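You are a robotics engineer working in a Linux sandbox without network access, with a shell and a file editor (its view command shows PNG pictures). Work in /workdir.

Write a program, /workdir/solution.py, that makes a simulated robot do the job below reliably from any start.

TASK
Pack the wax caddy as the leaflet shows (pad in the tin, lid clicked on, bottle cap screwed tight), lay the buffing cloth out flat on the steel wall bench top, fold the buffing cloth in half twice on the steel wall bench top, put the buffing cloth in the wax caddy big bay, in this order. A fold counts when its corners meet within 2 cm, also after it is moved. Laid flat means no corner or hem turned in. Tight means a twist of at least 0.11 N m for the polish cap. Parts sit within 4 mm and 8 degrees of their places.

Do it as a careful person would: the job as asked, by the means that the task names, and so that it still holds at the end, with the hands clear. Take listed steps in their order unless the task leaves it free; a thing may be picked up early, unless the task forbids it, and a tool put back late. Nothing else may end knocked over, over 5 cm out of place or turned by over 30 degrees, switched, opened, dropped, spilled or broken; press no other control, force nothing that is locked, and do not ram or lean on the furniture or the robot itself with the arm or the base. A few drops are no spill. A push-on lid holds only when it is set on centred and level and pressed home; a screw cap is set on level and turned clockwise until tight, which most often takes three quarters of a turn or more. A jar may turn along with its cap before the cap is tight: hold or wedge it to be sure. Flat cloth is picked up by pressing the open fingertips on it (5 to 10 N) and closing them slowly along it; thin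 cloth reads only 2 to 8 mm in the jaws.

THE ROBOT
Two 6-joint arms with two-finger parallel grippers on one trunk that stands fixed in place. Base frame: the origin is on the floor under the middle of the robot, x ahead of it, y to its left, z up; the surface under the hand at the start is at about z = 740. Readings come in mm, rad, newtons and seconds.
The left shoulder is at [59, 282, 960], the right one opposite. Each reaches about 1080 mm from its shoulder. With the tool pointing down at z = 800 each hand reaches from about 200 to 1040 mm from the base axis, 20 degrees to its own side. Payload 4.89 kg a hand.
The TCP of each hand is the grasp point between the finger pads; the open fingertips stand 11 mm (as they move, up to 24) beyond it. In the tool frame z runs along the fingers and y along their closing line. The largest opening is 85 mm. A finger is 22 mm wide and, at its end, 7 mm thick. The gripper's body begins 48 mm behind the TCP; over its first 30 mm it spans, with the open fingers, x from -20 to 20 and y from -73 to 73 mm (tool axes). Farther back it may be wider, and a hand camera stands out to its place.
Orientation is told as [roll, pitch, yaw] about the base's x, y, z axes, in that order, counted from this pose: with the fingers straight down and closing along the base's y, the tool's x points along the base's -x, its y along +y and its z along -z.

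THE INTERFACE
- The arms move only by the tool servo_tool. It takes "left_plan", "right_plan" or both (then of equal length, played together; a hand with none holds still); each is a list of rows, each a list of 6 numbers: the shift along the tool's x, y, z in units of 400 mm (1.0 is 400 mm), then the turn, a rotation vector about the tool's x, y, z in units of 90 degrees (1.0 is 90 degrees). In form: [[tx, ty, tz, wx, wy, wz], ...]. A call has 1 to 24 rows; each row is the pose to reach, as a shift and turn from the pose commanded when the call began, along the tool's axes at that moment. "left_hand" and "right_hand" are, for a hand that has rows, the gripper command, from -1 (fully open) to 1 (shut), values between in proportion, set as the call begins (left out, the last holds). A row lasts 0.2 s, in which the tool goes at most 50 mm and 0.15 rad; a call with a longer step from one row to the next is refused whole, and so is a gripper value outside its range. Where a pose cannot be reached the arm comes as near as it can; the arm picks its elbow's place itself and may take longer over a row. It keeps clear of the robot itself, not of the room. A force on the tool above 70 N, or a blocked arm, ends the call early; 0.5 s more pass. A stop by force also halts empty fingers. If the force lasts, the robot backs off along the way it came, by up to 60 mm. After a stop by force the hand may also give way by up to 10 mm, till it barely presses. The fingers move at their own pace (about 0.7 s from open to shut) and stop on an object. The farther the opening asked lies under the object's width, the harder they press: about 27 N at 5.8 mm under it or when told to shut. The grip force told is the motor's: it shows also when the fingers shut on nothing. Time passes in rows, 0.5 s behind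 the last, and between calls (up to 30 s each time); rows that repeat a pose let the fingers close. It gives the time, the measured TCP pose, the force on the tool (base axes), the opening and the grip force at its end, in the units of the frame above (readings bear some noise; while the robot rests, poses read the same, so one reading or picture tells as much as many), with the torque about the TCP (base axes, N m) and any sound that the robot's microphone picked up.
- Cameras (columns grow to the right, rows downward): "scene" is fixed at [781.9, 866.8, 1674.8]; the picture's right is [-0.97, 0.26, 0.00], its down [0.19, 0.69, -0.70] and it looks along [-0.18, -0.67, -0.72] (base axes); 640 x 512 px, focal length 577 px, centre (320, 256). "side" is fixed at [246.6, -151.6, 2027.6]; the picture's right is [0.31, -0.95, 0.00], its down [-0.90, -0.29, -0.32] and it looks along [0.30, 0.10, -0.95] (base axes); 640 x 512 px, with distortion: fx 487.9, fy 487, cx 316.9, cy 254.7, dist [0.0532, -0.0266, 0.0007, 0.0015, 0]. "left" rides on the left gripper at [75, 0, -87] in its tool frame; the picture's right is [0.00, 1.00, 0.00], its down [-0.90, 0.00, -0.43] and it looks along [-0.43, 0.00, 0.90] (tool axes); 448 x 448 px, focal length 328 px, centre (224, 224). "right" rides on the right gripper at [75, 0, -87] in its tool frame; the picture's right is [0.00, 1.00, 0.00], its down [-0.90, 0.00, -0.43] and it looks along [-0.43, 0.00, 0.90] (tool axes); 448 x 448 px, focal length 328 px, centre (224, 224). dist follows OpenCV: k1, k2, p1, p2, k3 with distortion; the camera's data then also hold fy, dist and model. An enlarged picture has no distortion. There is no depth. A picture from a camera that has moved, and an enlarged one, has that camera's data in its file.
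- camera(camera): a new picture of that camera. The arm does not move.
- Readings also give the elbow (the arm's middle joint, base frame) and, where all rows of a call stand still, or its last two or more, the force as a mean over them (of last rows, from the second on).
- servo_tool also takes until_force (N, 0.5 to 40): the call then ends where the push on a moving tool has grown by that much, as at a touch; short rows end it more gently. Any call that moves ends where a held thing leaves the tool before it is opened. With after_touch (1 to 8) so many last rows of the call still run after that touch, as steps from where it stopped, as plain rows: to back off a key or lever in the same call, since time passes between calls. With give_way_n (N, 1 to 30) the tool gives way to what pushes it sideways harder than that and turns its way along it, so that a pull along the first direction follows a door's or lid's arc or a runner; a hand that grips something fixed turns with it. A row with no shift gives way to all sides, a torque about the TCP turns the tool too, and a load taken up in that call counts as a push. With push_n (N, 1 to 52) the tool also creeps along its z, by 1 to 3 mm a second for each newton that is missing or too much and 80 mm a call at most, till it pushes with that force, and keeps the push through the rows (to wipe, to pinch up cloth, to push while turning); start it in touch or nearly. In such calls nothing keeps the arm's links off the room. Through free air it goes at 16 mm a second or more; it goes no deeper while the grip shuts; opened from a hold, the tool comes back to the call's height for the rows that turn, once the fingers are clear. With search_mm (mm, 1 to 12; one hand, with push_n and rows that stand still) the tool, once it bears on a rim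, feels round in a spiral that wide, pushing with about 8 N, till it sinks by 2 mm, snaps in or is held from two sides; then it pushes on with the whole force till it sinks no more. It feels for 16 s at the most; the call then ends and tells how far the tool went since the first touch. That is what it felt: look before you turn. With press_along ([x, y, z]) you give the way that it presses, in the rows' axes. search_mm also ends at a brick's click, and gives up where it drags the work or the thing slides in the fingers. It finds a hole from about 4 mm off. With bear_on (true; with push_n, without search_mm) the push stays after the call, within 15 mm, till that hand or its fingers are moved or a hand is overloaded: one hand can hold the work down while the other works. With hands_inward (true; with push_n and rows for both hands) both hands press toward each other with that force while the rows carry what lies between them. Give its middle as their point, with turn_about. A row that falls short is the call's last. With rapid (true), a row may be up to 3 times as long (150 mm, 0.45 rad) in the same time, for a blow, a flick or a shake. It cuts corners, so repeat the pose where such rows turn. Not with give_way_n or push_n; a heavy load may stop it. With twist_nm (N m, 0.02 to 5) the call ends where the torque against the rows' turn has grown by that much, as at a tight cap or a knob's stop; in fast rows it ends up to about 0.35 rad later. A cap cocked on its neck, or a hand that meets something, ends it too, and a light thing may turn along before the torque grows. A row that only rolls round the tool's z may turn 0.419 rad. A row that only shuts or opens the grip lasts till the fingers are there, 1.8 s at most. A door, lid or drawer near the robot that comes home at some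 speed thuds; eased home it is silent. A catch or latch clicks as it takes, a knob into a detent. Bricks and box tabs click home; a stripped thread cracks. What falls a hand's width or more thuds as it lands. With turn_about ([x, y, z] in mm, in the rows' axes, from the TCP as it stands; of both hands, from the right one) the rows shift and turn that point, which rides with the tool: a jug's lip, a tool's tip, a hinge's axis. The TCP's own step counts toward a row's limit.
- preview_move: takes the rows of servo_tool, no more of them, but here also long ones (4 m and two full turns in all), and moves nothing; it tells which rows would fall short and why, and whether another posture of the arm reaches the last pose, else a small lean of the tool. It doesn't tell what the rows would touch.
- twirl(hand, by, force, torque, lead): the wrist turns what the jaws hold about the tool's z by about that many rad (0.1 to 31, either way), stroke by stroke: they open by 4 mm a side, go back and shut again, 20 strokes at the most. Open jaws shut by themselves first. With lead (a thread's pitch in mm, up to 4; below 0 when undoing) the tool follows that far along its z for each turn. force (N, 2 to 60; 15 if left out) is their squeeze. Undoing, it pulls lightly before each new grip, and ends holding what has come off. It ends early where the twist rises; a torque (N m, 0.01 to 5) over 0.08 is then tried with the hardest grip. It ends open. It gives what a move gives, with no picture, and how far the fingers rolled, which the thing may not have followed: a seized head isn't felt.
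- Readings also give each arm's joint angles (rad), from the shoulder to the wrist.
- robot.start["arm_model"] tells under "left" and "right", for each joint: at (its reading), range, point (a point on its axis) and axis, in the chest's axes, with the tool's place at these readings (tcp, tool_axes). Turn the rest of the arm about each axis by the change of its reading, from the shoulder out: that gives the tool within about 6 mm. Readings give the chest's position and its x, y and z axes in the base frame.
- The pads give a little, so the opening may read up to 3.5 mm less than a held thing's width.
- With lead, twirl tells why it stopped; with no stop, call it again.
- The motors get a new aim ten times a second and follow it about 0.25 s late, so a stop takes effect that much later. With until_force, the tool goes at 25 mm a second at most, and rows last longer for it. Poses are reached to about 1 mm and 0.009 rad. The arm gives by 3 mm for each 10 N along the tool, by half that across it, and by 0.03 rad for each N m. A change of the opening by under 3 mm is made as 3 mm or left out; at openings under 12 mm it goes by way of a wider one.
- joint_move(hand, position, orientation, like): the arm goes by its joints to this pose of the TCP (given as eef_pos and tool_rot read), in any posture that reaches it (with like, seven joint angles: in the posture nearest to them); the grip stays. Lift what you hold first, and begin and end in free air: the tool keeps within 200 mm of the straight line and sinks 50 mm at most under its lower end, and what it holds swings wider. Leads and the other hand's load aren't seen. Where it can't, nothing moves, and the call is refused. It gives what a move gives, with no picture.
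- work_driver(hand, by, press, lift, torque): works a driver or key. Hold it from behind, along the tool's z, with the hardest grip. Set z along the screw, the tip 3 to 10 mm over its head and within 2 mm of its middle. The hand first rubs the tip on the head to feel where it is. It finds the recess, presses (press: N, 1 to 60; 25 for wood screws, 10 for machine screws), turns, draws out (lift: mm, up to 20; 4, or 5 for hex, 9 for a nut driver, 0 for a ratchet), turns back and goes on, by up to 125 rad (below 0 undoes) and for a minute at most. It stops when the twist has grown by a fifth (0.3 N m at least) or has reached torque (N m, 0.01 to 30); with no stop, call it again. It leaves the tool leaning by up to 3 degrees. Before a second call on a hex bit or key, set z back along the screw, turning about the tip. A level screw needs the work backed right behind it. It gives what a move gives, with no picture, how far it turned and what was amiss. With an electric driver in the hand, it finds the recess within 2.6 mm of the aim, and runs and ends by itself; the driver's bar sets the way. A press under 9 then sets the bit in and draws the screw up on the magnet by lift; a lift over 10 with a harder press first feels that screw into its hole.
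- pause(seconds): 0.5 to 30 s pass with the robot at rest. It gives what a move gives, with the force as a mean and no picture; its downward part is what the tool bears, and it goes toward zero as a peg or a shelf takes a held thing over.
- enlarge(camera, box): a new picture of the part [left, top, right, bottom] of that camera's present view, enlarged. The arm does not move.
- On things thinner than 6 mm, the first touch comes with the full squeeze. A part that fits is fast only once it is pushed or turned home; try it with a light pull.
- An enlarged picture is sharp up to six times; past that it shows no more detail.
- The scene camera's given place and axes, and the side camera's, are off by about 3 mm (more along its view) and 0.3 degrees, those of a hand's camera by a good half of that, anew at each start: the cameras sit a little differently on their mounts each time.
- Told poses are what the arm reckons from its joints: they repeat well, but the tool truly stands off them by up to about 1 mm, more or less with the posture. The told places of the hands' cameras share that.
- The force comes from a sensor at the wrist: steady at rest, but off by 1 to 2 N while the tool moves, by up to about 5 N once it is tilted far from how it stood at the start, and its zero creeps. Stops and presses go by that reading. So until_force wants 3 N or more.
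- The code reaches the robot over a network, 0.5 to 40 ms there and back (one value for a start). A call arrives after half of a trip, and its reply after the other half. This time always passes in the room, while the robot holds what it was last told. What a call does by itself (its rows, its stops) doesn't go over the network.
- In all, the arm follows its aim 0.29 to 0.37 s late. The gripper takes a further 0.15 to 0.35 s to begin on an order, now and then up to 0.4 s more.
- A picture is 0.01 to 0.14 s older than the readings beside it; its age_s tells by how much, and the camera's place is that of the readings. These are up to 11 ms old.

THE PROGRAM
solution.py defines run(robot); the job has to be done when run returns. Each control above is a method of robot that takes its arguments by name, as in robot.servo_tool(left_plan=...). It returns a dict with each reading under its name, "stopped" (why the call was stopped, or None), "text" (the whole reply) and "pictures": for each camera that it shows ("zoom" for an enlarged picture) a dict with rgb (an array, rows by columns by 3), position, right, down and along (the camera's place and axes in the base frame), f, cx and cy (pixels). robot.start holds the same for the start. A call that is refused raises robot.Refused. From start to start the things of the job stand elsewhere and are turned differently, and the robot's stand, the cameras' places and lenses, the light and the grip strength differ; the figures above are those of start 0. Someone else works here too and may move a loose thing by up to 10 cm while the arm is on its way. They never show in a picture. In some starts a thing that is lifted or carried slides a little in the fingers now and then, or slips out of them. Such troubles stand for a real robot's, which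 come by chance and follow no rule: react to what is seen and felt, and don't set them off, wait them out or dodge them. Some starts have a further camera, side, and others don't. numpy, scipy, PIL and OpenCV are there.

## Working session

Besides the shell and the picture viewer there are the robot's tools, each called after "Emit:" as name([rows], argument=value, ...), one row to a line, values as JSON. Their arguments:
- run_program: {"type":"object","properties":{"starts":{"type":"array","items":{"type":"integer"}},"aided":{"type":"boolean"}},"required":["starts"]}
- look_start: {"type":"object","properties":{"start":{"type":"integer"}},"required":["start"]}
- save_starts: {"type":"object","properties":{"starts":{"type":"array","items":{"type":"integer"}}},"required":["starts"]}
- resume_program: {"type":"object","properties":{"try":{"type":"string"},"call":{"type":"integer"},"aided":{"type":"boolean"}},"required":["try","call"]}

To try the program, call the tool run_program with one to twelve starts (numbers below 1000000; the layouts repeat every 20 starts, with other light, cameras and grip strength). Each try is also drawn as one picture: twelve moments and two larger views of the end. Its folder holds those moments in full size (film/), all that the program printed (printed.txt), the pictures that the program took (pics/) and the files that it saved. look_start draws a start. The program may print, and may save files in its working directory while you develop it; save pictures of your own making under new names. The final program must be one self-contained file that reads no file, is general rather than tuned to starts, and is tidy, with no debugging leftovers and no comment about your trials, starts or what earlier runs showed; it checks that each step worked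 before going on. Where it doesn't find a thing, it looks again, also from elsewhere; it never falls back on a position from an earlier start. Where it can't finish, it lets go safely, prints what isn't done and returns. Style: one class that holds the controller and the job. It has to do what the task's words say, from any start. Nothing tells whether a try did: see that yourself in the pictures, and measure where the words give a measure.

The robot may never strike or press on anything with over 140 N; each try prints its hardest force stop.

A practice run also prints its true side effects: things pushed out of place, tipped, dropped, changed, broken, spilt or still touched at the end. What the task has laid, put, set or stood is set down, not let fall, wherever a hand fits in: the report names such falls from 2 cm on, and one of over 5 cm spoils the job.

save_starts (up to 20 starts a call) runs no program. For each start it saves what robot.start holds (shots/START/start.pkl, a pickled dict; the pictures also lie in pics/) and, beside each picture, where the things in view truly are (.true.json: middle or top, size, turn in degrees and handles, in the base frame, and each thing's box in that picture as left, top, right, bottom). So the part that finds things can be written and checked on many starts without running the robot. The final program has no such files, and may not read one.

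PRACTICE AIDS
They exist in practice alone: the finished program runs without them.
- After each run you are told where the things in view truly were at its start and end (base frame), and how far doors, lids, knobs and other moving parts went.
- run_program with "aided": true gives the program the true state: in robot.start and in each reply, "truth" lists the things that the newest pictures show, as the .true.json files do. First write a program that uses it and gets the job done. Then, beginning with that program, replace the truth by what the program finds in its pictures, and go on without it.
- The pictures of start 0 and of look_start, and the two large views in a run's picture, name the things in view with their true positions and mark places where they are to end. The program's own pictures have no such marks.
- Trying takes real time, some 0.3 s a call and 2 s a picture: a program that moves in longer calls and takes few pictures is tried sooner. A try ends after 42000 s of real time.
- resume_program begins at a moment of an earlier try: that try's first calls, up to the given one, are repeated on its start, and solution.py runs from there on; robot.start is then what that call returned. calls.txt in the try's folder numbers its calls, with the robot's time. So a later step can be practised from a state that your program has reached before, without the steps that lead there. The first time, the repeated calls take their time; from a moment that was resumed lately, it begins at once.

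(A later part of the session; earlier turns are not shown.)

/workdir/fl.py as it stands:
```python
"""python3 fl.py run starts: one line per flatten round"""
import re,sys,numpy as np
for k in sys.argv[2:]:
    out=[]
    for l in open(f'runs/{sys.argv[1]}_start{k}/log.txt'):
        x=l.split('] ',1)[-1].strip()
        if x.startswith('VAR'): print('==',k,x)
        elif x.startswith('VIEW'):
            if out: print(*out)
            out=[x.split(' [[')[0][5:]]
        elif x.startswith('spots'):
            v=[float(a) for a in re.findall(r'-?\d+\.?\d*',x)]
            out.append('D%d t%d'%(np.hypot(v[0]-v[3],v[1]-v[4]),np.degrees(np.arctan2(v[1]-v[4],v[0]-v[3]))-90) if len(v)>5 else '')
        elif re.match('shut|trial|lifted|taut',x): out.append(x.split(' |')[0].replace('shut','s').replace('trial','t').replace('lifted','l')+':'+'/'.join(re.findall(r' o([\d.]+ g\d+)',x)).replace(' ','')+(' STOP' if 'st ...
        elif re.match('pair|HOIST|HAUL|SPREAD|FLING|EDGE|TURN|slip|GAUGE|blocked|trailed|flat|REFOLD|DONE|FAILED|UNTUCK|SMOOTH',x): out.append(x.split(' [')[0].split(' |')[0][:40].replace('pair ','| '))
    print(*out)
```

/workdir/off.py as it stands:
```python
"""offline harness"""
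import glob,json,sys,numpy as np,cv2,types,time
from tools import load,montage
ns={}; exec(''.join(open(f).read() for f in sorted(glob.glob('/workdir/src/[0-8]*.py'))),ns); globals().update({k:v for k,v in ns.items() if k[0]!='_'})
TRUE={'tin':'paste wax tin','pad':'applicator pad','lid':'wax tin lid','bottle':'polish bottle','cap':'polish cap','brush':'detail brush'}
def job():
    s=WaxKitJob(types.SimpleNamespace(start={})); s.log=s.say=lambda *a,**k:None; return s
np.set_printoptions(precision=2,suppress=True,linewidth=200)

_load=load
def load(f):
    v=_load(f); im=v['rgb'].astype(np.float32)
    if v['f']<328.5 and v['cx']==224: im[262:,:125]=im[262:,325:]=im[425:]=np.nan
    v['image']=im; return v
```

```bash
cd /workdir && python3 fl.py 046 76 77 78 79 80 81 82 83 84 85 86 87 | sed -E 's/ [stl]:[0-9.g\/]+//g; s/ STOP//g' | cut -c1-170; cat ear.py; cat vs.py
```

```text
== 76 VAR
p13 0.312 0.31 802.0 1.3T3 6.2 6.5T0 6.9T1 7.7 | 56.0 -1 HOIST  trailed
p18 0.322 0.32 792.0 1.4T3 4.1 4.3T1 6.0 8.0 | 7.0 -1 SPREAD D218 t-35 taut 330:2.4g39/2.4g40 FLING
p23 0.775 0.76 769.0 0.4T3 1.2T1 1.5T2 9.4 | 2.1 1 SPREAD D229 t-49 taut 213:2.4g27/2.4g40 FLING
p28 0.974 0.96 755.0 0.9T3 1.1T1 1.5T0 1.7T2 8.2 flat? side 279 dent 5 raised 3 True HAUL
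p33 1.007 0.98 749.0 0.9T3 1.3T0 1.3T1 1.6T2 flat? side 292 dent 1 raised 3 True GAUGE p38 size D274 t-93 slip stop GAUGE p44 size  GAUGE p47 size DONE
== 77 VAR EAGER
p13 0.311 0.31 801.0 0.1T3 5.2 7.7 10.8 11.3 | 25.6 1 HOIST  trailed
p18 0.322 0.33 791.0 0.8T1 1.4T3 4.3 8.0 9.6 | 6.3 -1 SPREAD D227 t-40 taut 336:2.4g28/2.4g37 FLING
p23 0.450 0.46 778.0 0.3T2 0.7T1 0.9T3 2.6 2.6 | 1.3 1 SPREAD D233 t26 taut 213:2.4g15/2.4g36 FLING
p28 0.818 0.81 768.0 0.6T1 0.7T2 0.9T0 1.5T3 7.9 HAUL
p33 0.995 0.99 748.0 0.8T1 0.8T2 1.1T0 1.5T3 flat? side 291 dent 2 raised 3 True GAUGE p38 size D271 t-92 REFOLD
p41 0.400 0.52 753.0 0.5 2.0T3 2.2 4.3 | 5.5 -1 SPREAD D232 t-60 taut 217:2.8g36/2.0g13 EDGE
p46 0.333 0.34 766.0 0.2T2 2.2 3.4T3 3.4T1 3.8 | 4.4 1 SPREAD D226 t-22 taut 213:2.4g36/2.4g13 FLING
p51 0.913 0.91 763.0 0.6T3 0.8T0 2.2T1 2.9T2 7.6 flat? side 257 dent 4 raised 6 True HAUL
p56 0.988 0.98 752.0 0.5T3 0.6T0 1.9T1 2.6T2 flat? side 285 dent 2 raised 6 True GAUGE p61 size D270 t-81 REFOLD
p64 0.398 0.5 753.0 0.8 1.0T0 2.7 4.5 | 7.1 -1 SPREAD D230 t-61 taut 216:2.4g36/1.6g37 EDGE FAILED Unfinished('the cloth could not b
== 78 VAR  ACROSS
p13 0.307 0.31 794.0 5.0 6.0 6.8T3 6.8T1 7.3 | 21.1 1 HOIST  trailed
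p18 0.269 0.28 797.0 0.4T1 3.1 4.8T0 5.5 6.3 | 13.6 -1 HOIST  trailed
p23 0.320 0.33 783.0 0.4T1 0.7T0 2.2T3 2.3 5.2 | 4.4 -1 SPREAD D191 t53 taut 213:1.6g25/2.4g23 FLING
p28 0.658 0.66 766.0 0.6T1 2.0T3 4.7T2 6.2T0 6.3 | 3.1 -1 SPREAD D232 t-42 taut 281:2.4g10/3.2g24 FLING
p33 0.525 0.52 783.0 0.3T1 1.1T3 3.2 4.9T2 5.7 | 5.9 -1 SPREAD D293 t3 taut 375:2.4g10/2.4g24 FLING
p38 0.436 0.44 770.0 0.6T1 1.0T3 3.2 3.8 6.0T2 | 5.5 -1 SPREAD D173 t2 taut 173:2.4g25/3.5g24 FLING
p43 0.332 0.34 793.0 0.8T1 2.6 4.5 5.1 6.8 | 7.9 -1 SPREAD D251 t-15 taut 296:2.9g25/3.5g24 FLING
p48 0.506 0.51 782.0 1.1T1 3.9T2 8.9 | 6.8 1 SPREAD D188 t-41 slip stop
p53 0.516 0.52 782.0 0.7T1 2.5T2 7.9 | 8.8 -1 SPREAD D225 t-41 taut 231:3.2g9/3.5g7 EDGE
p58 0.747 0.73 770.0 1.6T0 4.6T3 6.2 7.0 8.4 | 6.5 1 SPREAD D224 t-8 taut 214:2.9g6/2.9g5 FLING FAILED Unfinished('the cloth could not b
== 79 VAR EAGER ACROSS
p13 0.307 0.31 807.0 0.7T3 5.5 6.1 7.2T1 8.3 | 32.6 -1 HOIST  trailed
p18 0.295 0.31 795.0 0.5T1 0.5T3 3.5 4.7 5.3 | 8.7 -1 SPREAD D173 t-32 taut 277:2.3g32/3.1g5 FLING
p23 0.685 0.69 773.0 0.6T3 0.7T2 1.8T1 5.5 | 1.3 1 SPREAD D234 t-62 taut 212:2.9g12/2.3g32 FLING
p28 0.866 0.87 763.0 1.1T3 1.1T1 1.1T2 3.2T0 HAUL
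p33 0.981 0.98 750.0 0.9T1 1.0T3 1.0T2 2.5T0 flat? side 287 dent 1 raised 5 True GAUGE p38 size D271 t-93 REFOLD
p41 0.395 0.51 755.0 0.8 3.4T0 3.7 5.2 | 9.7 -1 SPREAD D222 t59 taut 214:2.3g8/2.3g32 EDGE
p46 0.762 0.77 766.0 0.6T2 0.8T3 1.5T1 12.3 | 1.7 1 SPREAD D234 t-55 taut 212:2.9g5/2.3g13 FLING
p51 0.843 0.85 766.0 0.6T2 1.0T1 1.0T3 1.6T0 6.4 HAUL
p56 0.987 0.98 748.0 0.8T1 0.8T3 1.1T2 1.9T0 flat? side 288 dent 1 raised 5 True GAUGE p61 size D274 t-89 REFOLD
p64 0.397 0.5 754.0 0.7 2.9 3.2T0 5.0 | 9.4 -1 SPREAD D222 t60 slip stop FAILED Unfinished('the cloth could not b
== 80 VAR
slip stop
p13 0.303 0.3 804.0 0.6T3 5.8 5.9 8.6T1 9.3 | 45.3 1 HOIST  trailed
p18 0.351 0.36 794.0 1.2T1 1.3T3 4.1 9.2 | 7.4 -1 SPREAD D252 t-48 taut 360:2.4g32/2.7g15 FLING
p23 0.669 0.67 772.0 1.0T3 1.2T2 3.2T1 6.1 | 2.5 1 SPREAD D200 t-43 taut 213:2.4g36/2.4g36 FLING
p28 0.902 0.9 764.0 1.5T3 1.9T1 1.9T2 3.5 7.4 flat? side 266 dent 3 raised 3 False HAUL
p33 0.973 0.98 753.0 1.4T3 1.5T2 2.0T1 5.1 flat? side 280 dent 2 raised 11 True HAUL
p38 0.991 1.0 750.0 1.4T2 1.5T3 1.8T1 1.8T0 flat? side 281 dent 1 raised 3 True GAUGE p43 size D273 t-91 REFOLD
p46 0.395 0.5 754.0 0.6 2.2T1 3.7 5.6 | 8.1 -1 SPREAD D212 t64
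p51 0.490 0.5 754.0 1.1T1 1.8T3 4.6 4.9 | 6.9 -1 SPREAD D223 t-269 taut 215:4.1g23/2.7g5 FLING
p56 0.428 0.44 765.0 1.2 1.3T0 1.9T3 5.3 5.4 | 3.2 -1 SPREAD D231 t0 taut 214:3.5g36/2.4g37 EDGE
p61 0.560 0.56 768.0 1.5T0 1.6T1 1.8T3 2.1 | 3.4 -1 SPREAD D232 t0 taut 214:4.3g37/2.4g36 EDGE FAILED Unfinished('the cloth could not b
== 81 VAR EAGER
p13 0.305 0.31 805.0 0.4T3 4.9 7.2T1 7.4 8.4 | 49.4 -1 HOIST  trailed
p18 0.326 0.34 792.0 1.4T1 1.7T3 4.8 5.9 10.4 | 4.7 -1 SPREAD D251 t-49 taut 355:2.5g35/2.5g27 FLING
p23 0.588 0.6 771.0 0.3T3 1.2T2 2.3T1 10.5 | 2.0 1 SPREAD D180 t-37 taut 212:2.5g36/2.5g12 FLING
p28 0.863 0.88 768.0 0.4T0 1.1T3 1.2T1 1.3T2 9.8 HAUL
p33 0.982 0.99 746.0 0.3T0 0.7T3 1.7T2 1.7T1 flat? side 290 dent 1 raised 3 True GAUGE p38 size D270 t-90 REFOLD
p41 0.392 0.51 754.0 0.4 1.3T0 3.2 5.3 | 8.0 -1 SPREAD D230 t-63 taut 213:2.5g35/2.5g35 EDGE
p46 0.413 0.43 771.0 0.8T1 3.3 4.6T0 4.8T3 5.5 | 8.1 1 SPREAD D172 t42 taut 295:2.9g13/2.5g35 FLING
p51 0.466 0.48 767.0 1.3T3 2.6 2.9T0 4.3 4.5 | 4.9 1 SPREAD D223 t-62 taut 213:2.5g35/2.5g35 FLING
p56 0.835 0.85 764.0 1.2T3 1.4T0 1.4T2 1.6T1 7.0 HAUL
p61 0.975 0.99 749.0 1.3T0 1.4T1 1.6T3 1.9T2 flat? side 289 dent 3 raised 5 True GAUGE p66 size D268 t-96 REFOLD FAILED Unfinished('the cloth could not b
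== 82 VAR  ACROSS
p13 0.297 0.3 794.0 0.5T3 4.3 6.4 7.2T1 8.5 | 66.0 1 HOIST  trailed
p18 0.283 0.28 793.0 0.4T1 2.1T3 8.0 | 12.7 1 SPREAD D174 t-33 taut 315:2.9g7/2.0g11 FLING
p23 0.425 0.43 778.0 0.3T2 0.6T3 1.1T0 4.8 8.1 | 2.0 -1 SPREAD D227 t13 taut 212:2.3g28/2.3g29 FLING
p28 0.823 0.83 772.0 0.4T2 0.5T0 0.6T3 4.1T1 5.4 HAUL
p33 0.996 0.99 750.0 0.3T2 1.0T3 1.3T0 3.1T1 flat? side 290 dent 1 raised 6 True GAUGE p38 size D272 t-93 REFOLD
p41 0.511 0.52 749.0 0.9T2 0.9T0 1.3 2.9 | 2.6 -1 SPREAD D239 t89 taut 213:2.9g6/4.4g29 FLING
p46 0.443 0.44 761.0 0.9T2 1.5 1.9T0 6.0 6.1 | 4.2 -1 SPREAD D223 t3 taut 202:2.3g26/10.4g27 EDGE
p51 0.968 0.95 757.0 0.9T0 1.0T2 1.9T3 3.9T1 flat? side 277 dent 5 raised 8 True HAUL
p56 0.991 0.99 757.0 0.3T0 0.7T2 2.0T3 4.5 flat? side 283 dent 3 raised 12 True HAUL
p61 1.005 1.0 757.0 0.6T0 0.9T3 1.2T2 3.9T1 flat? side 288 dent 1 raised 8 True | 2.1 -1 SPREAD D237 t-4 taut 212:2.3g28/2.3g28 EDGE FAILED Unfinished('the cloth could no
== 83 VAR EAGER ACROSS
p13 0.310 0.32 797.0 0.3T3 6.0T1 6.5 10.0 10.6 | 29.8 1 HOIST  trailed
p18 0.289 0.31 800.0 0.4T1 0.4T3 5.1 6.4 7.5 | 1.8 -1 SPREAD D219 t-33 taut 344:2.3g21/2.3g21 FLING
p23 0.376 0.4 783.0 1.0T2 1.5T3 1.7T1 3.2T0 5.1 | 3.0 1 SPREAD D197 t-27 taut 214:2.3g17/2.6g9 FLING
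p28 0.839 0.85 765.0 0.9T3 1.0T2 1.2T1 1.6T0 9.2 HAUL
p33 0.963 0.98 750.0 0.8T3 1.1T0 1.3T2 1.6T1 flat? side 284 dent 1 raised 3 True HAUL
p38 0.976 0.99 747.0 0.8T3 1.0T0 1.6T2 1.9T1 flat? side 290 dent 1 raised 3 True GAUGE p43 size D269 t-87 REFOLD
p46 0.393 0.5 754.0 0.3 2.0T0 3.4 5.7 | 9.2 -1 SPREAD D220 t61 taut 207:5.0g20/2.6g6 EDGE
p51 0.334 0.35 774.0 0.9 4.6 5.7 6.0 6.4 | 7.5 1 SPREAD D206 t27 taut 185:5.6g4/3.6g21 FLING
p56 0.360 0.37 779.0 1.2 3.5 4.1 6.0T0 7.5 | 4.8 1 SPREAD D215 t-1 taut 200:4.0g21/4.3g20 FLING
p61 0.387 0.41 782.0 1.7 3.1 3.6T1 6.2 7.7 | 4.8 1 SPREAD D235 t0 taut 215:5.0g13/2.6g4 FLING FAILED Unfinished('the cloth could not b
== 84 VAR
p13 0.323 0.33 790.0 0.8T3 3.0 4.9 5.0 6.1T1 | 33.6 1 HOIST  trailed
p18 0.334 0.34 787.0 0.5T1 1.2T3 4.7 5.2 6.6 | 2.7 -1 SPREAD D232 t-43 taut 356:2.3g37/2.3g38 FLING
p23 0.664 0.67 762.0 1.0T3 1.1T2 1.7T1 7.0 | 2.2 1 SPREAD D228 t-49 taut 214:2.9g9/2.9g4 FLING
p28 0.959 0.96 755.0 0.8T2 0.9T3 1.5T1 3.2T0 flat? side 281 dent 2 raised 7 True HAUL
p33 0.993 1.0 750.0 0.8T3 1.2T2 1.6T1 2.2T0 flat? side 290 dent 2 raised 5 True GAUGE p38 size D271 t-87 REFOLD
p41 0.508 0.52 754.0 1.1T3 1.4T0 4.0 4.6 | 3.4 -1 SPREAD D239 t89 taut 215:3.5g38/2.9g5 FLING
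p46 0.460 0.47 760.0 1.3 1.5T3 2.1T0 4.3 4.5 | 5.6 -1 SPREAD D236 t0 taut 214:3.5g38/2.3g37 EDGE
p51 0.469 0.48 777.0 1.8T0 2.0T2 2.2 3.8 5.7 | 5.8 -1 SPREAD D237 t0 taut 214:3.5g38/2.3g17 EDGE
p56 0.556 0.57 771.0 1.6T1 1.6 2.0T2 2.5T0 | 4.1 1 SPREAD D207 t-51 taut 242:3.2g4/2.9g6 FLING
p61 0.481 0.5 781.0 0.9T3 1.3T2 2.0T0 2.0 2.9T1 | 4.7 1 SPREAD D228 t3 taut 268:2.9g9/2.3g30 FLING FAILED Unfinished('the cloth could not b
== 85 VAR EAGER
p13 0.307 0.31 807.0 1.2T3 6.6 7.6T1 8.8 10.6 | 49.7 1 HOIST  trailed
p18 0.363 0.37 789.0 1.0T1 1.7T3 4.0T2 5.0 5.4 | 6.3 1 SPREAD D206 t-48 taut 334:2.9g6/2.5g26 FLING
p23 0.651 0.66 762.0 0.8T0 2.1T1 3.7 4.8 6.3 | 2.9 -1 SPREAD D231 t-49 taut 207:2.5g25/2.5g21 EDGE
p28 0.965 0.98 760.0 1.5T2 1.7T0 1.9T1 3.9 4.2 flat? side 269 dent 5 raised 6 False HAUL
p33 0.965 0.97 760.0 1.2T2 1.4T0 2.3T1 3.9 4.2 flat? side 272 dent 4 raised 7 False | 3.8 -1 SPREAD D222 t0 taut 213:2.9g7/2.9g6 EDGE
p38 0.965 0.99 760.0 1.2T0 2.0T2 2.2T1 4.2 4.5 flat? side 272 dent 8 raised 7 False HAUL
p43 0.967 0.98 761.0 1.0T0 1.4T2 2.4T1 5.7 flat? side 280 dent 6 raised 9 False | 3.5 -1 SPREAD D229 t0 taut 213:2.9g8/2.5g25 EDGE
p48 0.979 0.98 761.0 1.0T0 1.5T2 1.9T1 5.9T3 flat? side 285 dent 2 raised 14 False HAUL
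p53 0.946 0.96 763.0 1.1T2 1.5T0 2.3 2.7T1 11.3 flat? side 249 dent 6 raised 5 True HAUL
p58 0.974 0.98 763.0 0.9T0 1.1T2 2.0T1 3.3T3 6.7 flat? side 261 dent 1 raised 4 False | 2.9 -1 SPREAD D234 t-2 taut 213:2.5g25/2.5g24 EDGE FAILED Unfinished('the cloth co
== 86 VAR  ACROSS
p13 0.302 0.31 795.0 0.5T3 4.2 7.2 7.6 8.0 | 20.5 1 HOIST  trailed
p18 0.279 0.3 797.0 1.1T1 1.4T3 1.4T0 2.4 3.1 | 5.6 -1 SPREAD D159 t-29 taut 354:2.4g40/2.8g16 FLING
p23 0.631 0.61 785.0 0.3T2 1.3T1 1.9T3 11.9 | 2.2 1 SPREAD D182 t22 taut 180:2.8g40/2.4g41 FLING
p28 0.570 0.58 784.0 0.6T1 0.6T0 3.4 5.6 7.8 | 5.4 -1 SPREAD D176 t23 taut 167:2.4g41/2.4g40 FLING
p33 0.618 0.62 781.0 0.6T1 0.8T0 2.9 6.0 6.4T2 | 4.6 1 SPREAD D164 t0 taut 137:3.2g40/2.8g12 FLING
p38 0.650 0.66 768.0 0.5T0 0.5T2 0.7T1 4.2 5.1 | 1.8 1 SPREAD D194 t-1 taut 178:2.8g7/2.8g11 FLING
p43 0.624 0.64 787.0 0.6T0 0.7T1 2.1T2 3.6 7.7 | 5.0 -1 SPREAD D210 t3 taut 219:2.4g41/2.4g41 FLING
p48 0.331 0.35 779.0 0.3T0 0.5T2 5.1 5.8 6.0 | 3.7 -1 SPREAD D199 t-32 trailed
p53 0.201 0.21 806.0 0.6T2 3.9 4.5 5.9 7.2T0 | 20.5 1 HOIST  trailed
p58 0.184 0.2 803.0 1.5T2 3.6 4.7 4.8 5.9 | 22.2 1 HOIST  trailed FAILED Unfinished('the cloth could not b
== 87 VAR EAGER ACROSS
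p13 0.399 0.41 793.0 0.6T1 0.6T0 0.9 3.2 4.8 | 15.8 1 HOIST  trailed
p18 0.316 0.33 808.0 0.7T3 0.9T1 0.9T0 4.2 4.6 | 2.6 -1 SPREAD D195 t-49 taut 333:2.4g20/2.7g30 FLING
p24 0.634 0.65 788.0 0.8T3 1.4T0 4.4 5.1 10.0 | 10.9 -1 SPREAD D223 t-13 taut 209:2.4g29/2.0g29 EDGE
p29 0.613 0.63 765.0 0.5T3 3.0 4.1 5.9 6.7 | 8.6 -1 SPREAD D226 t22 taut 218:3.6g30/2.7g10 EDGE
p34 0.482 0.48 768.0 1.7T3 4.2 5.0 5.2 6.4 | 8.6 1 SPREAD D195 t-34 taut 182:2.4g29/2.7g7 FLING
p39 0.431 0.44 787.0 3.5 5.9 7.1 7.2 9.5 | 12.4 -1 SPREAD D164 t-23
p44 0.443 0.45 786.0 2.8T0 3.1 6.3 7.3 7.3 | 10.5 -1 SPREAD D186 t-14
p49 0.429 0.43 785.0 2.6T0 4.8 4.9 5.0 6.2 | 13.5 1 HOIST  trailed
p54 0.193 0.2 812.0 2.1T2 5.5 5.9 6.4T3 7.8 | 29.1 -1 HOIST  trailed
p59 0.203 0.21 804.0 0.6 6.4T0 6.5 8.2 8.5 | 14.2 1 HOIST  trailed FAILED Unfinished('the cloth could not b
"""python3 ear.py run k:p:corner ... -> close plan views of own corner from the 5 views starting at picture p"""
import sys,glob,json,numpy as np,cv2
from off import load
run=sys.argv[1]; rows=[]
def proj(pic,P):
    r=P-np.array(pic['position']); d=r@np.array(pic['along'])
    return np.stack([pic['cx']+pic['f']*(r@np.array(pic['right']))/d,pic['cy']+pic['f']*(r@np.array(pic['down']))/d],-1)-.5
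for a in sys.argv[2:]:
    k,p,c=map(int,a.split(':')); tiles=[]
    fs=[glob.glob(f'runs/{run}_start{k}/p{p+i:03d}_*.json')[0] for i in range(5)]
    O=None
    for f in fs:
        d=json.load(open(f))
        if d.get('cloth'): O=np.array(d['cloth']['own_corners'])
    C=O[c]; m=O[:,:2].mean(0); ctr=C[:2]+25*(m-C[:2])/np.linalg.norm(m-C[:2])
    for f in fs:
        d=json.load(open(f)); im=cv2.imread(f[:-4]+'png')
        g=np.mgrid[70:-70:-.5,70:-70:-.5]; P=np.stack([g[0]+ctr[0],g[1]+ctr[1],np.full(g[0].shape,742.)],-1)
        t=cv2.remap(im,proj(d,P).astype(np.float32),None,cv2.INTER_CUBIC); t=np.clip(t*1.35,0,255).astype(np.uint8)
        cv2.circle(t,(int((70-(C[1]-ctr[1]))*2),int((70-(C[0]-ctr[0]))*2)),3,(0,255,0),1); cv2.putText(t,a+' z%d'%(C[2]-740),(3,14),0,.5,(0,255,255),1); tiles.append(t)
    rows.append(np.hstack(tiles))
cv2.imwrite('m1.png',np.vstack(rows))
"""python3 vs.py run start[:first[:last[:step]]] ... : plan views of the cloth at each VIEW"""
from off import *
import re,os
def tile(b,lab,half=200,px=300):
    d,n=os.path.dirname(b),int(os.path.basename(b)[1:4]); V=[load(glob.glob(d+'/p%03d_*.png'%(n+i))[0]) for i in range(5)]
    s=job(); m=np.array(V[1]['around'][:2]); p=2*half/px
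    pts=s.grid(m-half,m+half,p)[:px,:px]; im=s.sample(V[1],pts,741); alt=s.sample(V[0],pts,741); im=np.nan_to_num(np.where(np.isnan(im),alt,im))
    g=im.mean(-1); mask=s.tint(cv2.GaussianBlur(im,(0,0),1),'purple')>.5
    g=cv2.GaussianBlur(g,(0,0),.7); mu=np.median(g[mask]) if mask.any() else 100
    o=np.where(mask,np.clip(150+(g/mu-1)*420,0,255),255).astype(np.uint8); im=cv2.cvtColor(o,cv2.COLOR_GRAY2BGR)
    T=next((v['cloth'] for v in V if v.get('cloth')),None)
    for i,c in enumerate(T['own_corners'] if T else []):
        q=((np.array(c[:2])-(m-half))/p).astype(int); cv2.circle(im,(int(q[1]),int(q[0])),3,(0,0,255),1); cv2.putText(im,'%d'%i+(':%d'%(c[2]-740) if c[2]>743 else ''),(int(q[1])+3,int(q[0])+12),0,.4,(0,0,255),1)
    cv2.putText(im,lab,(3,12),0,.42,(200,0,0),1); cv2.rectangle(im,(0,0),(px-1,px-1),(0,0,0),1); return im,(lambda xy:tuple(int(q) for q in ((xy-m+half)/p)[::-1]))
def sheet(ims,cols=6):
    while len(ims)%cols: ims.append(ims[0]*0)
    cv2.imwrite('m1.png',np.vstack([np.hstack(ims[i:i+cols]) for i in range(0,len(ims),cols)]))
if __name__=='__main__':
    ims=[]
    for a in sys.argv[2:]:
        k,*sl=a.split(':'); d=f'runs/{sys.argv[1]}_start{k}'; L=open(d+'/log.txt').read().split('\n'); V=[]
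        for i,l in enumerate(L):
            m=re.search(r'VIEW p(\d+) ([\d.]+)',l)
            if m:
                R='HOIST|FLING|EDGE|TURN|HAUL|GAUGE|FLIP'; rest=[]
                for x in L[i+1:]:
                    if 'VIEW' in x: break
                    rest.append(x)
                act=next((re.search(R,x).group(0) for x in rest if re.search(R,x)),'')
                sp=next(([float(a) for a in re.findall(r'-?\d+\.?\d*',x.split('spots')[1])] for x in rest if 'spots' in x),[])
                V.append((glob.glob(d+'/p%03d_*.png'%int(m.group(1)))[0],f'{k}/{len(V)} {m.group(2)} then {act}',sp))
        for b,lab,sp in V[slice(*[int(x) if x else None for x in sl]) if sl else slice(None)]:
            im,px=tile(b,lab)
            for j in range(0,len(sp),3):
                for sg in (-1,1): cv2.line(im,*[px(np.array(sp[j:j+2])+job().turned([e,sg*21],np.radians(sp[j+2]))) for e in (-11,11)],(255,0,0) if j==0 else (0,160,255),2)
            ims.append(im)
    sheet(ims)
```

```bash
cd /workdir && python3 ear.py 051 92:106:3 92:116:3 96:81:3 96:101:3 91:101:2 91:101:1 && cp m1.png m2.png && python3 ear.py 046 85:28:3 85:38:3 85:58:3 82:56:1 82:61:1
```

```text
(no output)
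```

View /workdir/m2.png

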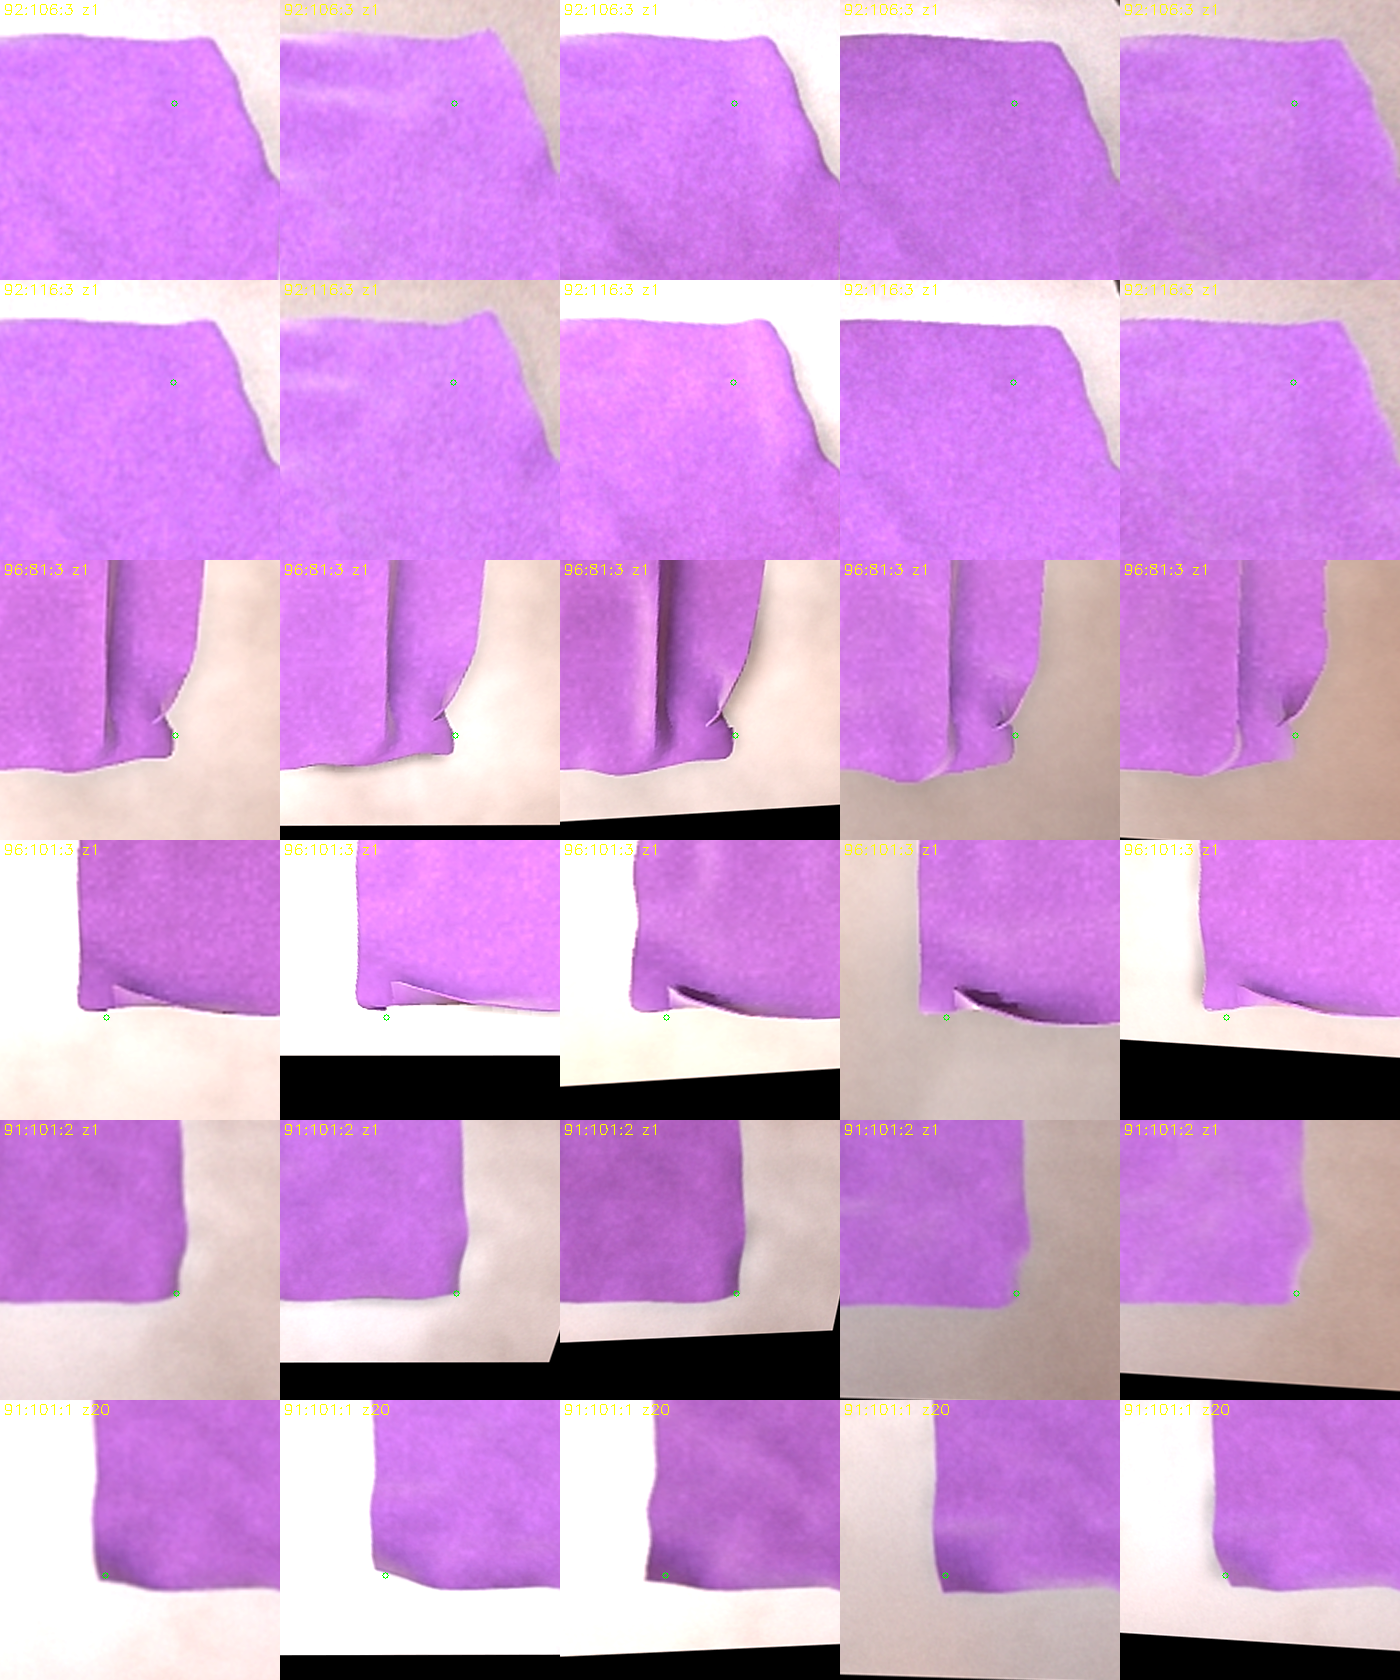

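View /workdir/m1.png

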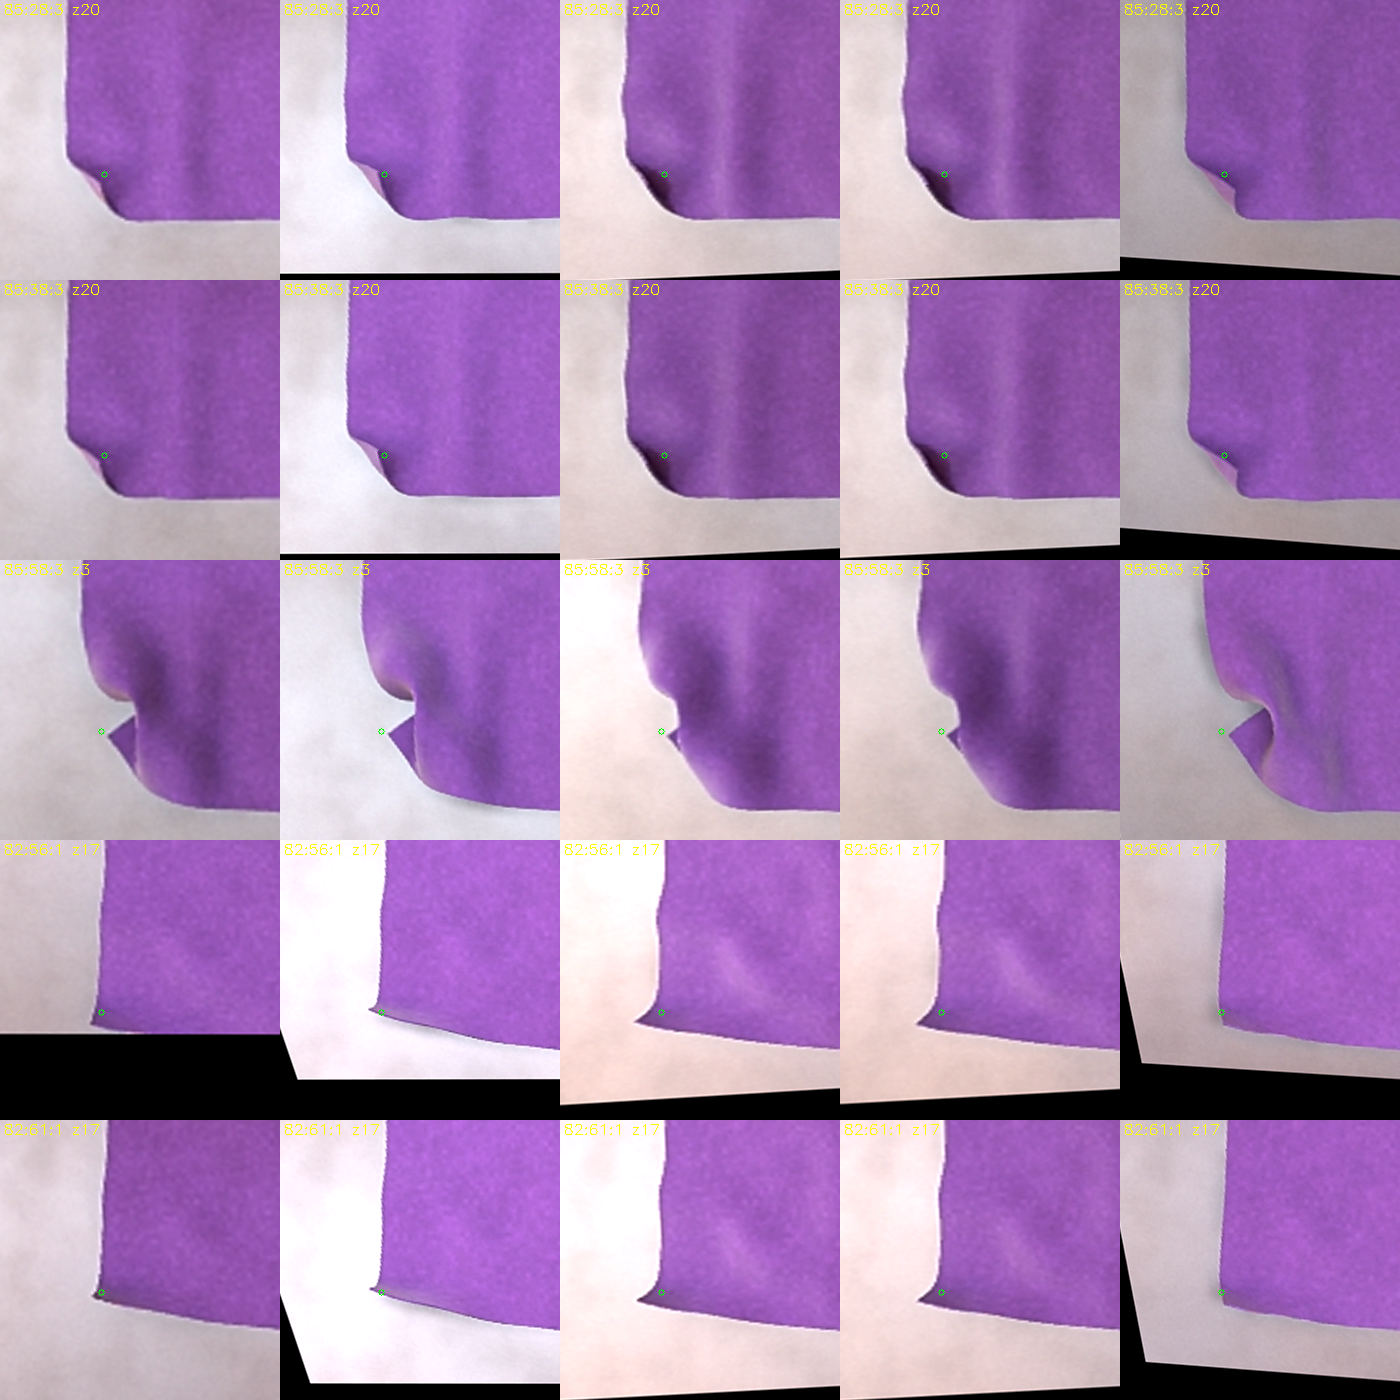

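```bash
cd /workdir && grep -n "VIEW\|spots" runs/046_start85/log.txt | cut -c1-200; cat exps/f1.py; tail -3 runs/046_start85/calls.txt; grep -n "enlarge" runs/046_start85/calls.txt | sed -n '14,36p' | tr '\n' ' '
```

```text
4:[ 288  84.2] VIEW p13 0.307 0.31 807.0 1.2T3 6.6 7.6T1 8.8 10.6 [[868, 378, 741], [912, 295, 753], [723, 238, 742], [807, 396, 741]]
7:[ 288  84.2] spots {'left': (array([789., 366.]), -53)}
11:[ 567 117.5] VIEW p18 0.363 0.37 789.0 1.0T1 1.7T3 4.0T2 5.0 5.4 [[633, 43, 741], [513, 18, 743], [745, 81, 742], [754, 166, 741]]
14:[ 567 117.5] spots {'left': (array([697., 165.]), -91), 'right': (array([543.,  27.]), -49)}
21:[ 962 160.2] VIEW p23 0.651 0.66 762.0 0.8T0 2.1T1 3.7 4.8 6.3 [[596, 6, 742], [373, -180, 743], [465, 31, 742], [394, 170, 741]]
24:[ 962 160.2] spots {'left': (array([563.,  -5.]), -52), 'right': (array([ 387., -155.]), -51)}
31:[1348 204.6] VIEW p28 0.965 0.98 760.0 1.5T2 1.7T0 1.9T1 3.9 4.2 [[782, 152, 741], [779, -132, 742], [486, -128, 741], [507, 143, 760]]
34:[1425 224.0] VIEW p33 0.965 0.97 760.0 1.2T2 1.4T0 2.3T1 3.9 4.2 [[704, 155, 741], [703, -127, 742], [409, -126, 741], [428, 147, 760]]
38:[1426 224.0] spots {'left': (array([690., 123.]), 0), 'right': (array([692., -99.]), -2)}
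45:[1907 267.9] VIEW p38 0.965 0.99 760.0 1.2T0 2.0T2 2.2T1 4.2 4.5 [[784, 153, 743], [778, -135, 743], [486, -131, 741], [506, 142, 760]]
48:[2017 285.0] VIEW p43 0.967 0.98 761.0 1.0T0 1.4T2 2.4T1 5.7 [[705, 152, 743], [702, -134, 743], [408, -132, 741], [418, 150, 761]]
52:[2017 285.0] spots {'left': (array([689., 122.]), -6), 'right': (array([ 690., -107.]), 0)}
59:[2489 328.4] VIEW p48 0.979 0.98 761.0 1.0T0 1.5T2 1.9T1 5.9T3 [[778, 157, 742], [779, -134, 743], [486, -134, 741], [496, 148, 761]]
62:[2591 348.1] VIEW p53 0.946 0.96 763.0 1.1T2 1.5T0 2.3 2.7T1 11.3 [[670, 195, 742], [657, -96, 743], [362, -85, 741], [410, 175, 743]]
65:[2671 364.3] VIEW p58 0.974 0.98 763.0 0.9T0 1.1T2 2.0T1 3.3T3 6.7 [[750, 197, 742], [737, -97, 743], [441, -86, 741], [487, 192, 743]]
69:[2672 364.3] spots {'left': (array([737., 165.]), 2), 'right': (array([727., -69.]), -3)}
def variant():
    L=open('/workdir/variants.txt').read().strip().split('\n'); open('/workdir/variants.txt','w').write('\n'.join(L[1:])+'\n'); return eval('dict(%s)'%L[0]),L[0]
def run(robot):
    import traceback,os,re
    k=int(re.findall(r'start(\d+)',os.getcwd())[-1]); s=Dev(robot); V,txt=variant(); s.log('VAR',txt); s.__dict__.update(V)
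    L=open(V['src']+'/log.txt').read(); v=[float(a) for a in re.findall(r'-?\d+\.?\d*',L.split('survey')[1].split('{')[0])]
    s.caddy={'bay':np.array(v[:2])}; s.leaflet=np.array(v[2:6]).reshape(2,2); s.scene(); O=s.own()[:,:2]; s.cloth=np.vstack([np.linspace(O[i],O[(i+1)%4],150) for i in range(4)])
    s.work=np.array([min(760, s.leaflet[:, 0].min() - 45) - 195, max(s.caddy["bay"][1] + 380, 10)])
    try:
        if V.get('flatten'): s.rounds=ROUNDS-V['flatten']; s.flatten()
        m=s.fold_twice(); s.log('folded',m)
        if V.get('STOW') and m is not None: s.stow_cloth(m); s.log('DONE')
    except Exception as e: s.log('FAILED',repr(e),traceback.format_exc()[-600:])
270 396.9 s servo_tool
271 400.2 s servo_tool
272 402.4 s servo_tool
118:118 158.1 s enlarge 120:120 160.2 s enlarge 137:137 198.1 s enlarge 139:139 199.6 s enlarge 141:141 201.6 s enlarge 143:143 202.4 s enlarge 145:145 204.6 s enlarge 152:152 214.7 s enlarge 154:154 217.8 s enlarge 156:156 219.9 s enlarge 158:158 221.0 s enlarge 160:160 224.0 s enlarge 177:177 261.7 s enlarge 179:179 263.1 s enlarge 181:181 265.0 s enlarge 183:183 265.9 s enlarge 185:185 267.9 s enlarge 192:192 277.7 s enlarge 194:194 280.0 s enlarge 196:196 281.7 s enlarge 198:198 282.7 s enlarge 200:200 285.0 s enlarge 217:217 322.1 s enlarge 
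```

```bash
cd /workdir; cat exps/pv.py; cat runs/052*/log.txt | cut -c1-200 | head -60
```

```text
def run(robot):
    import re
    s=Dev(robot)
    def preview(poses):
        o={}
        for h,P in poses.items():
            st=s.pose(h); back=s.axes(st).T
            o[h+'_plan']=[[*map(float,back@(p[:3]-st[:3])/400),*map(float,Rotation.from_matrix(back@s.axes(p)).as_rotvec()/QUARTER)] for p in P]
        return robot.preview_move(**o)['text']
    s.fly({'left':[s.at((380,130),950,-QUARTER)],'right':[s.at((400,-390),1040,0)]},{'left':12})
    s.log('model',robot.start['arm_model']['left'])
    ys=list(range(-40,181,10))
    for lean in (.87,.8,.72):
        for x in range(340,441,10):
            P=[s.leaning((x,y),752,-QUARTER,(-1,0),lean) for y in ys]
            t=preview({'left':P}); s.log(lean,x,repr(t[:420]))
[   5   1.9] model {'at': [0.12863, 0.17575, 0.0, 1.65475, 1.83155, 1.57062, 0.12811], 'range': [[-2.96706, 2.96706], [-1.65806, 1.95477], [0.0, 0.0], [0.03491, 2.86234], [-1.15192, 4.76475], [-2.9670
[   5   1.9] 0.87 340 "left hand would fall short: row 16, 17, 18, 19, 20, 21, 22, 23 (row 16: the arm would meet the robot's body; short by 6.0 mm and 0.0 rad; no clear posture reaches the last pose 
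[   6   1.9] 0.87 350 "left hand would fall short: row 17, 18, 19, 20, 21, 22, 23 (row 17: the arm would meet the robot's body; short by 8.0 mm and 0.0 rad; no clear posture reaches the last pose from
[   6   1.9] 0.87 360 "left hand would fall short: row 18, 19, 20, 21, 22, 23 (row 18: the arm would meet the robot's body; short by 8.0 mm and 0.0 rad; no clear posture reaches the last pose from her
[   6   1.9] 0.87 370 "left hand would fall short: row 17, 18, 19, 20, 21, 22, 23 (row 17: the arm would meet the robot's body; short by 6.0 mm and 0.0 rad; no clear posture reaches the last pose from
[   7   1.9] 0.87 380 "left hand would fall short: row 16, 17, 18, 19, 20, 21, 22, 23 (row 16: the arm would meet the robot's body; short by 6.0 mm and 0.0 rad; no clear posture reaches the last pose 
[   7   1.9] 0.87 390 "left hand would fall short: row 15, 16, 17, 18, 19, 20, 21, 22, 23 (row 15: the arm would meet the robot's body; short by 6.0 mm and 0.0 rad; no clear posture reaches the last p
[   8   1.9] 0.87 400 "left hand would fall short: row 14, 15, 16, 17, 18, 19, 20, 21, 22, 23 (row 14: the arm would meet the robot's body; short by 6.0 mm and 0.0 rad; no clear posture reaches the la
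[   8   1.9] 0.87 410 "left hand would fall short: row 13, 14, 15, 16, 17, 18, 19, 20, 21, 22, 23 (row 13: the arm would meet the robot's body; short by 6.0 mm and 0.0 rad; no clear posture reaches th
[   9   1.9] 0.87 420 "left hand would fall short: row 12, 13, 14, 15, 16, 17, 18, 19, 20, 21, 22, 23 (row 12: the arm would meet the robot's body; short by 6.0 mm and 0.0 rad; no clear posture reache
[   9   1.9] 0.87 430 "left hand would fall short: row 11, 12, 13, 14, 15, 16, 17, 18, 19, 20, 21, 22, 23 (row 11: the arm would meet the robot's body; short by 6.0 mm and 0.0 rad; no clear posture re
[  10   1.9] 0.87 440 "left hand would fall short: row 13, 14, 15, 16, 17, 18, 19, 20, 21, 22, 23 (row 13: the arm would meet the robot's body; short by 13.0 mm and 0.0 rad; no clear posture reaches t
[  10   1.9] 0.8 340 "left hand would fall short: row 22, 23 (row 22: the arm would meet the robot's body; short by 10.0 mm and 0.0 rad; no clear posture reaches the last pose from here; it does with 
[  10   1.9] 0.8 350 "left hand would fall short: row 22, 23 (row 22: the arm would meet the robot's body; short by 5.0 mm and 0.0 rad; no clear posture reaches the last pose from here; it does with t
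[  11   1.9] 0.8 360 "left hand would fall short: row 23 (row 23: the arm would meet the robot's body; short by 10.0 mm and 0.0 rad; no clear posture reaches the last pose from here; it does with the 
[  11   1.9] 0.8 370 "left hand would fall short: row 23 (row 23: the arm would meet the robot's body; short by 4.0 mm and 0.0 rad; no clear posture reaches the last pose from here; it does with the t
[  11   1.9] 0.8 380 'every row is in reach'
[  11   1.9] 0.8 390 'every row is in reach'
[  12   1.9] 0.8 400 'every row is in reach'
[  12   1.9] 0.8 410 'every row is in reach'
[  12   1.9] 0.8 420 'every row is in reach'
[  12   1.9] 0.8 430 'every row is in reach'
[  12   1.9] 0.8 440 'every row is in reach'
[  13   1.9] 0.72 340 "left hand would fall short: row 23 (row 23: the arm would meet the robot's body; short by 8.0 mm and 0.0 rad; no clear posture reaches the last pose from here; it does with the 
[  13   1.9] 0.72 350 'every row is in reach'
[  13   1.9] 0.72 360 'every row is in reach'
[  14   1.9] 0.72 370 'every row is in reach'
[  14   1.9] 0.72 380 'every row is in reach'
[  14   1.9] 0.72 390 'every row is in reach'
[  14   1.9] 0.72 400 'every row is in reach'
[  15   1.9] 0.72 410 'every row is in reach'
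[  15   1.9] 0.72 420 'every row is in reach'
[  15   1.9] 0.72 430 'every row is in reach'
[  15   1.9] 0.72 440 'every row is in reach'
```

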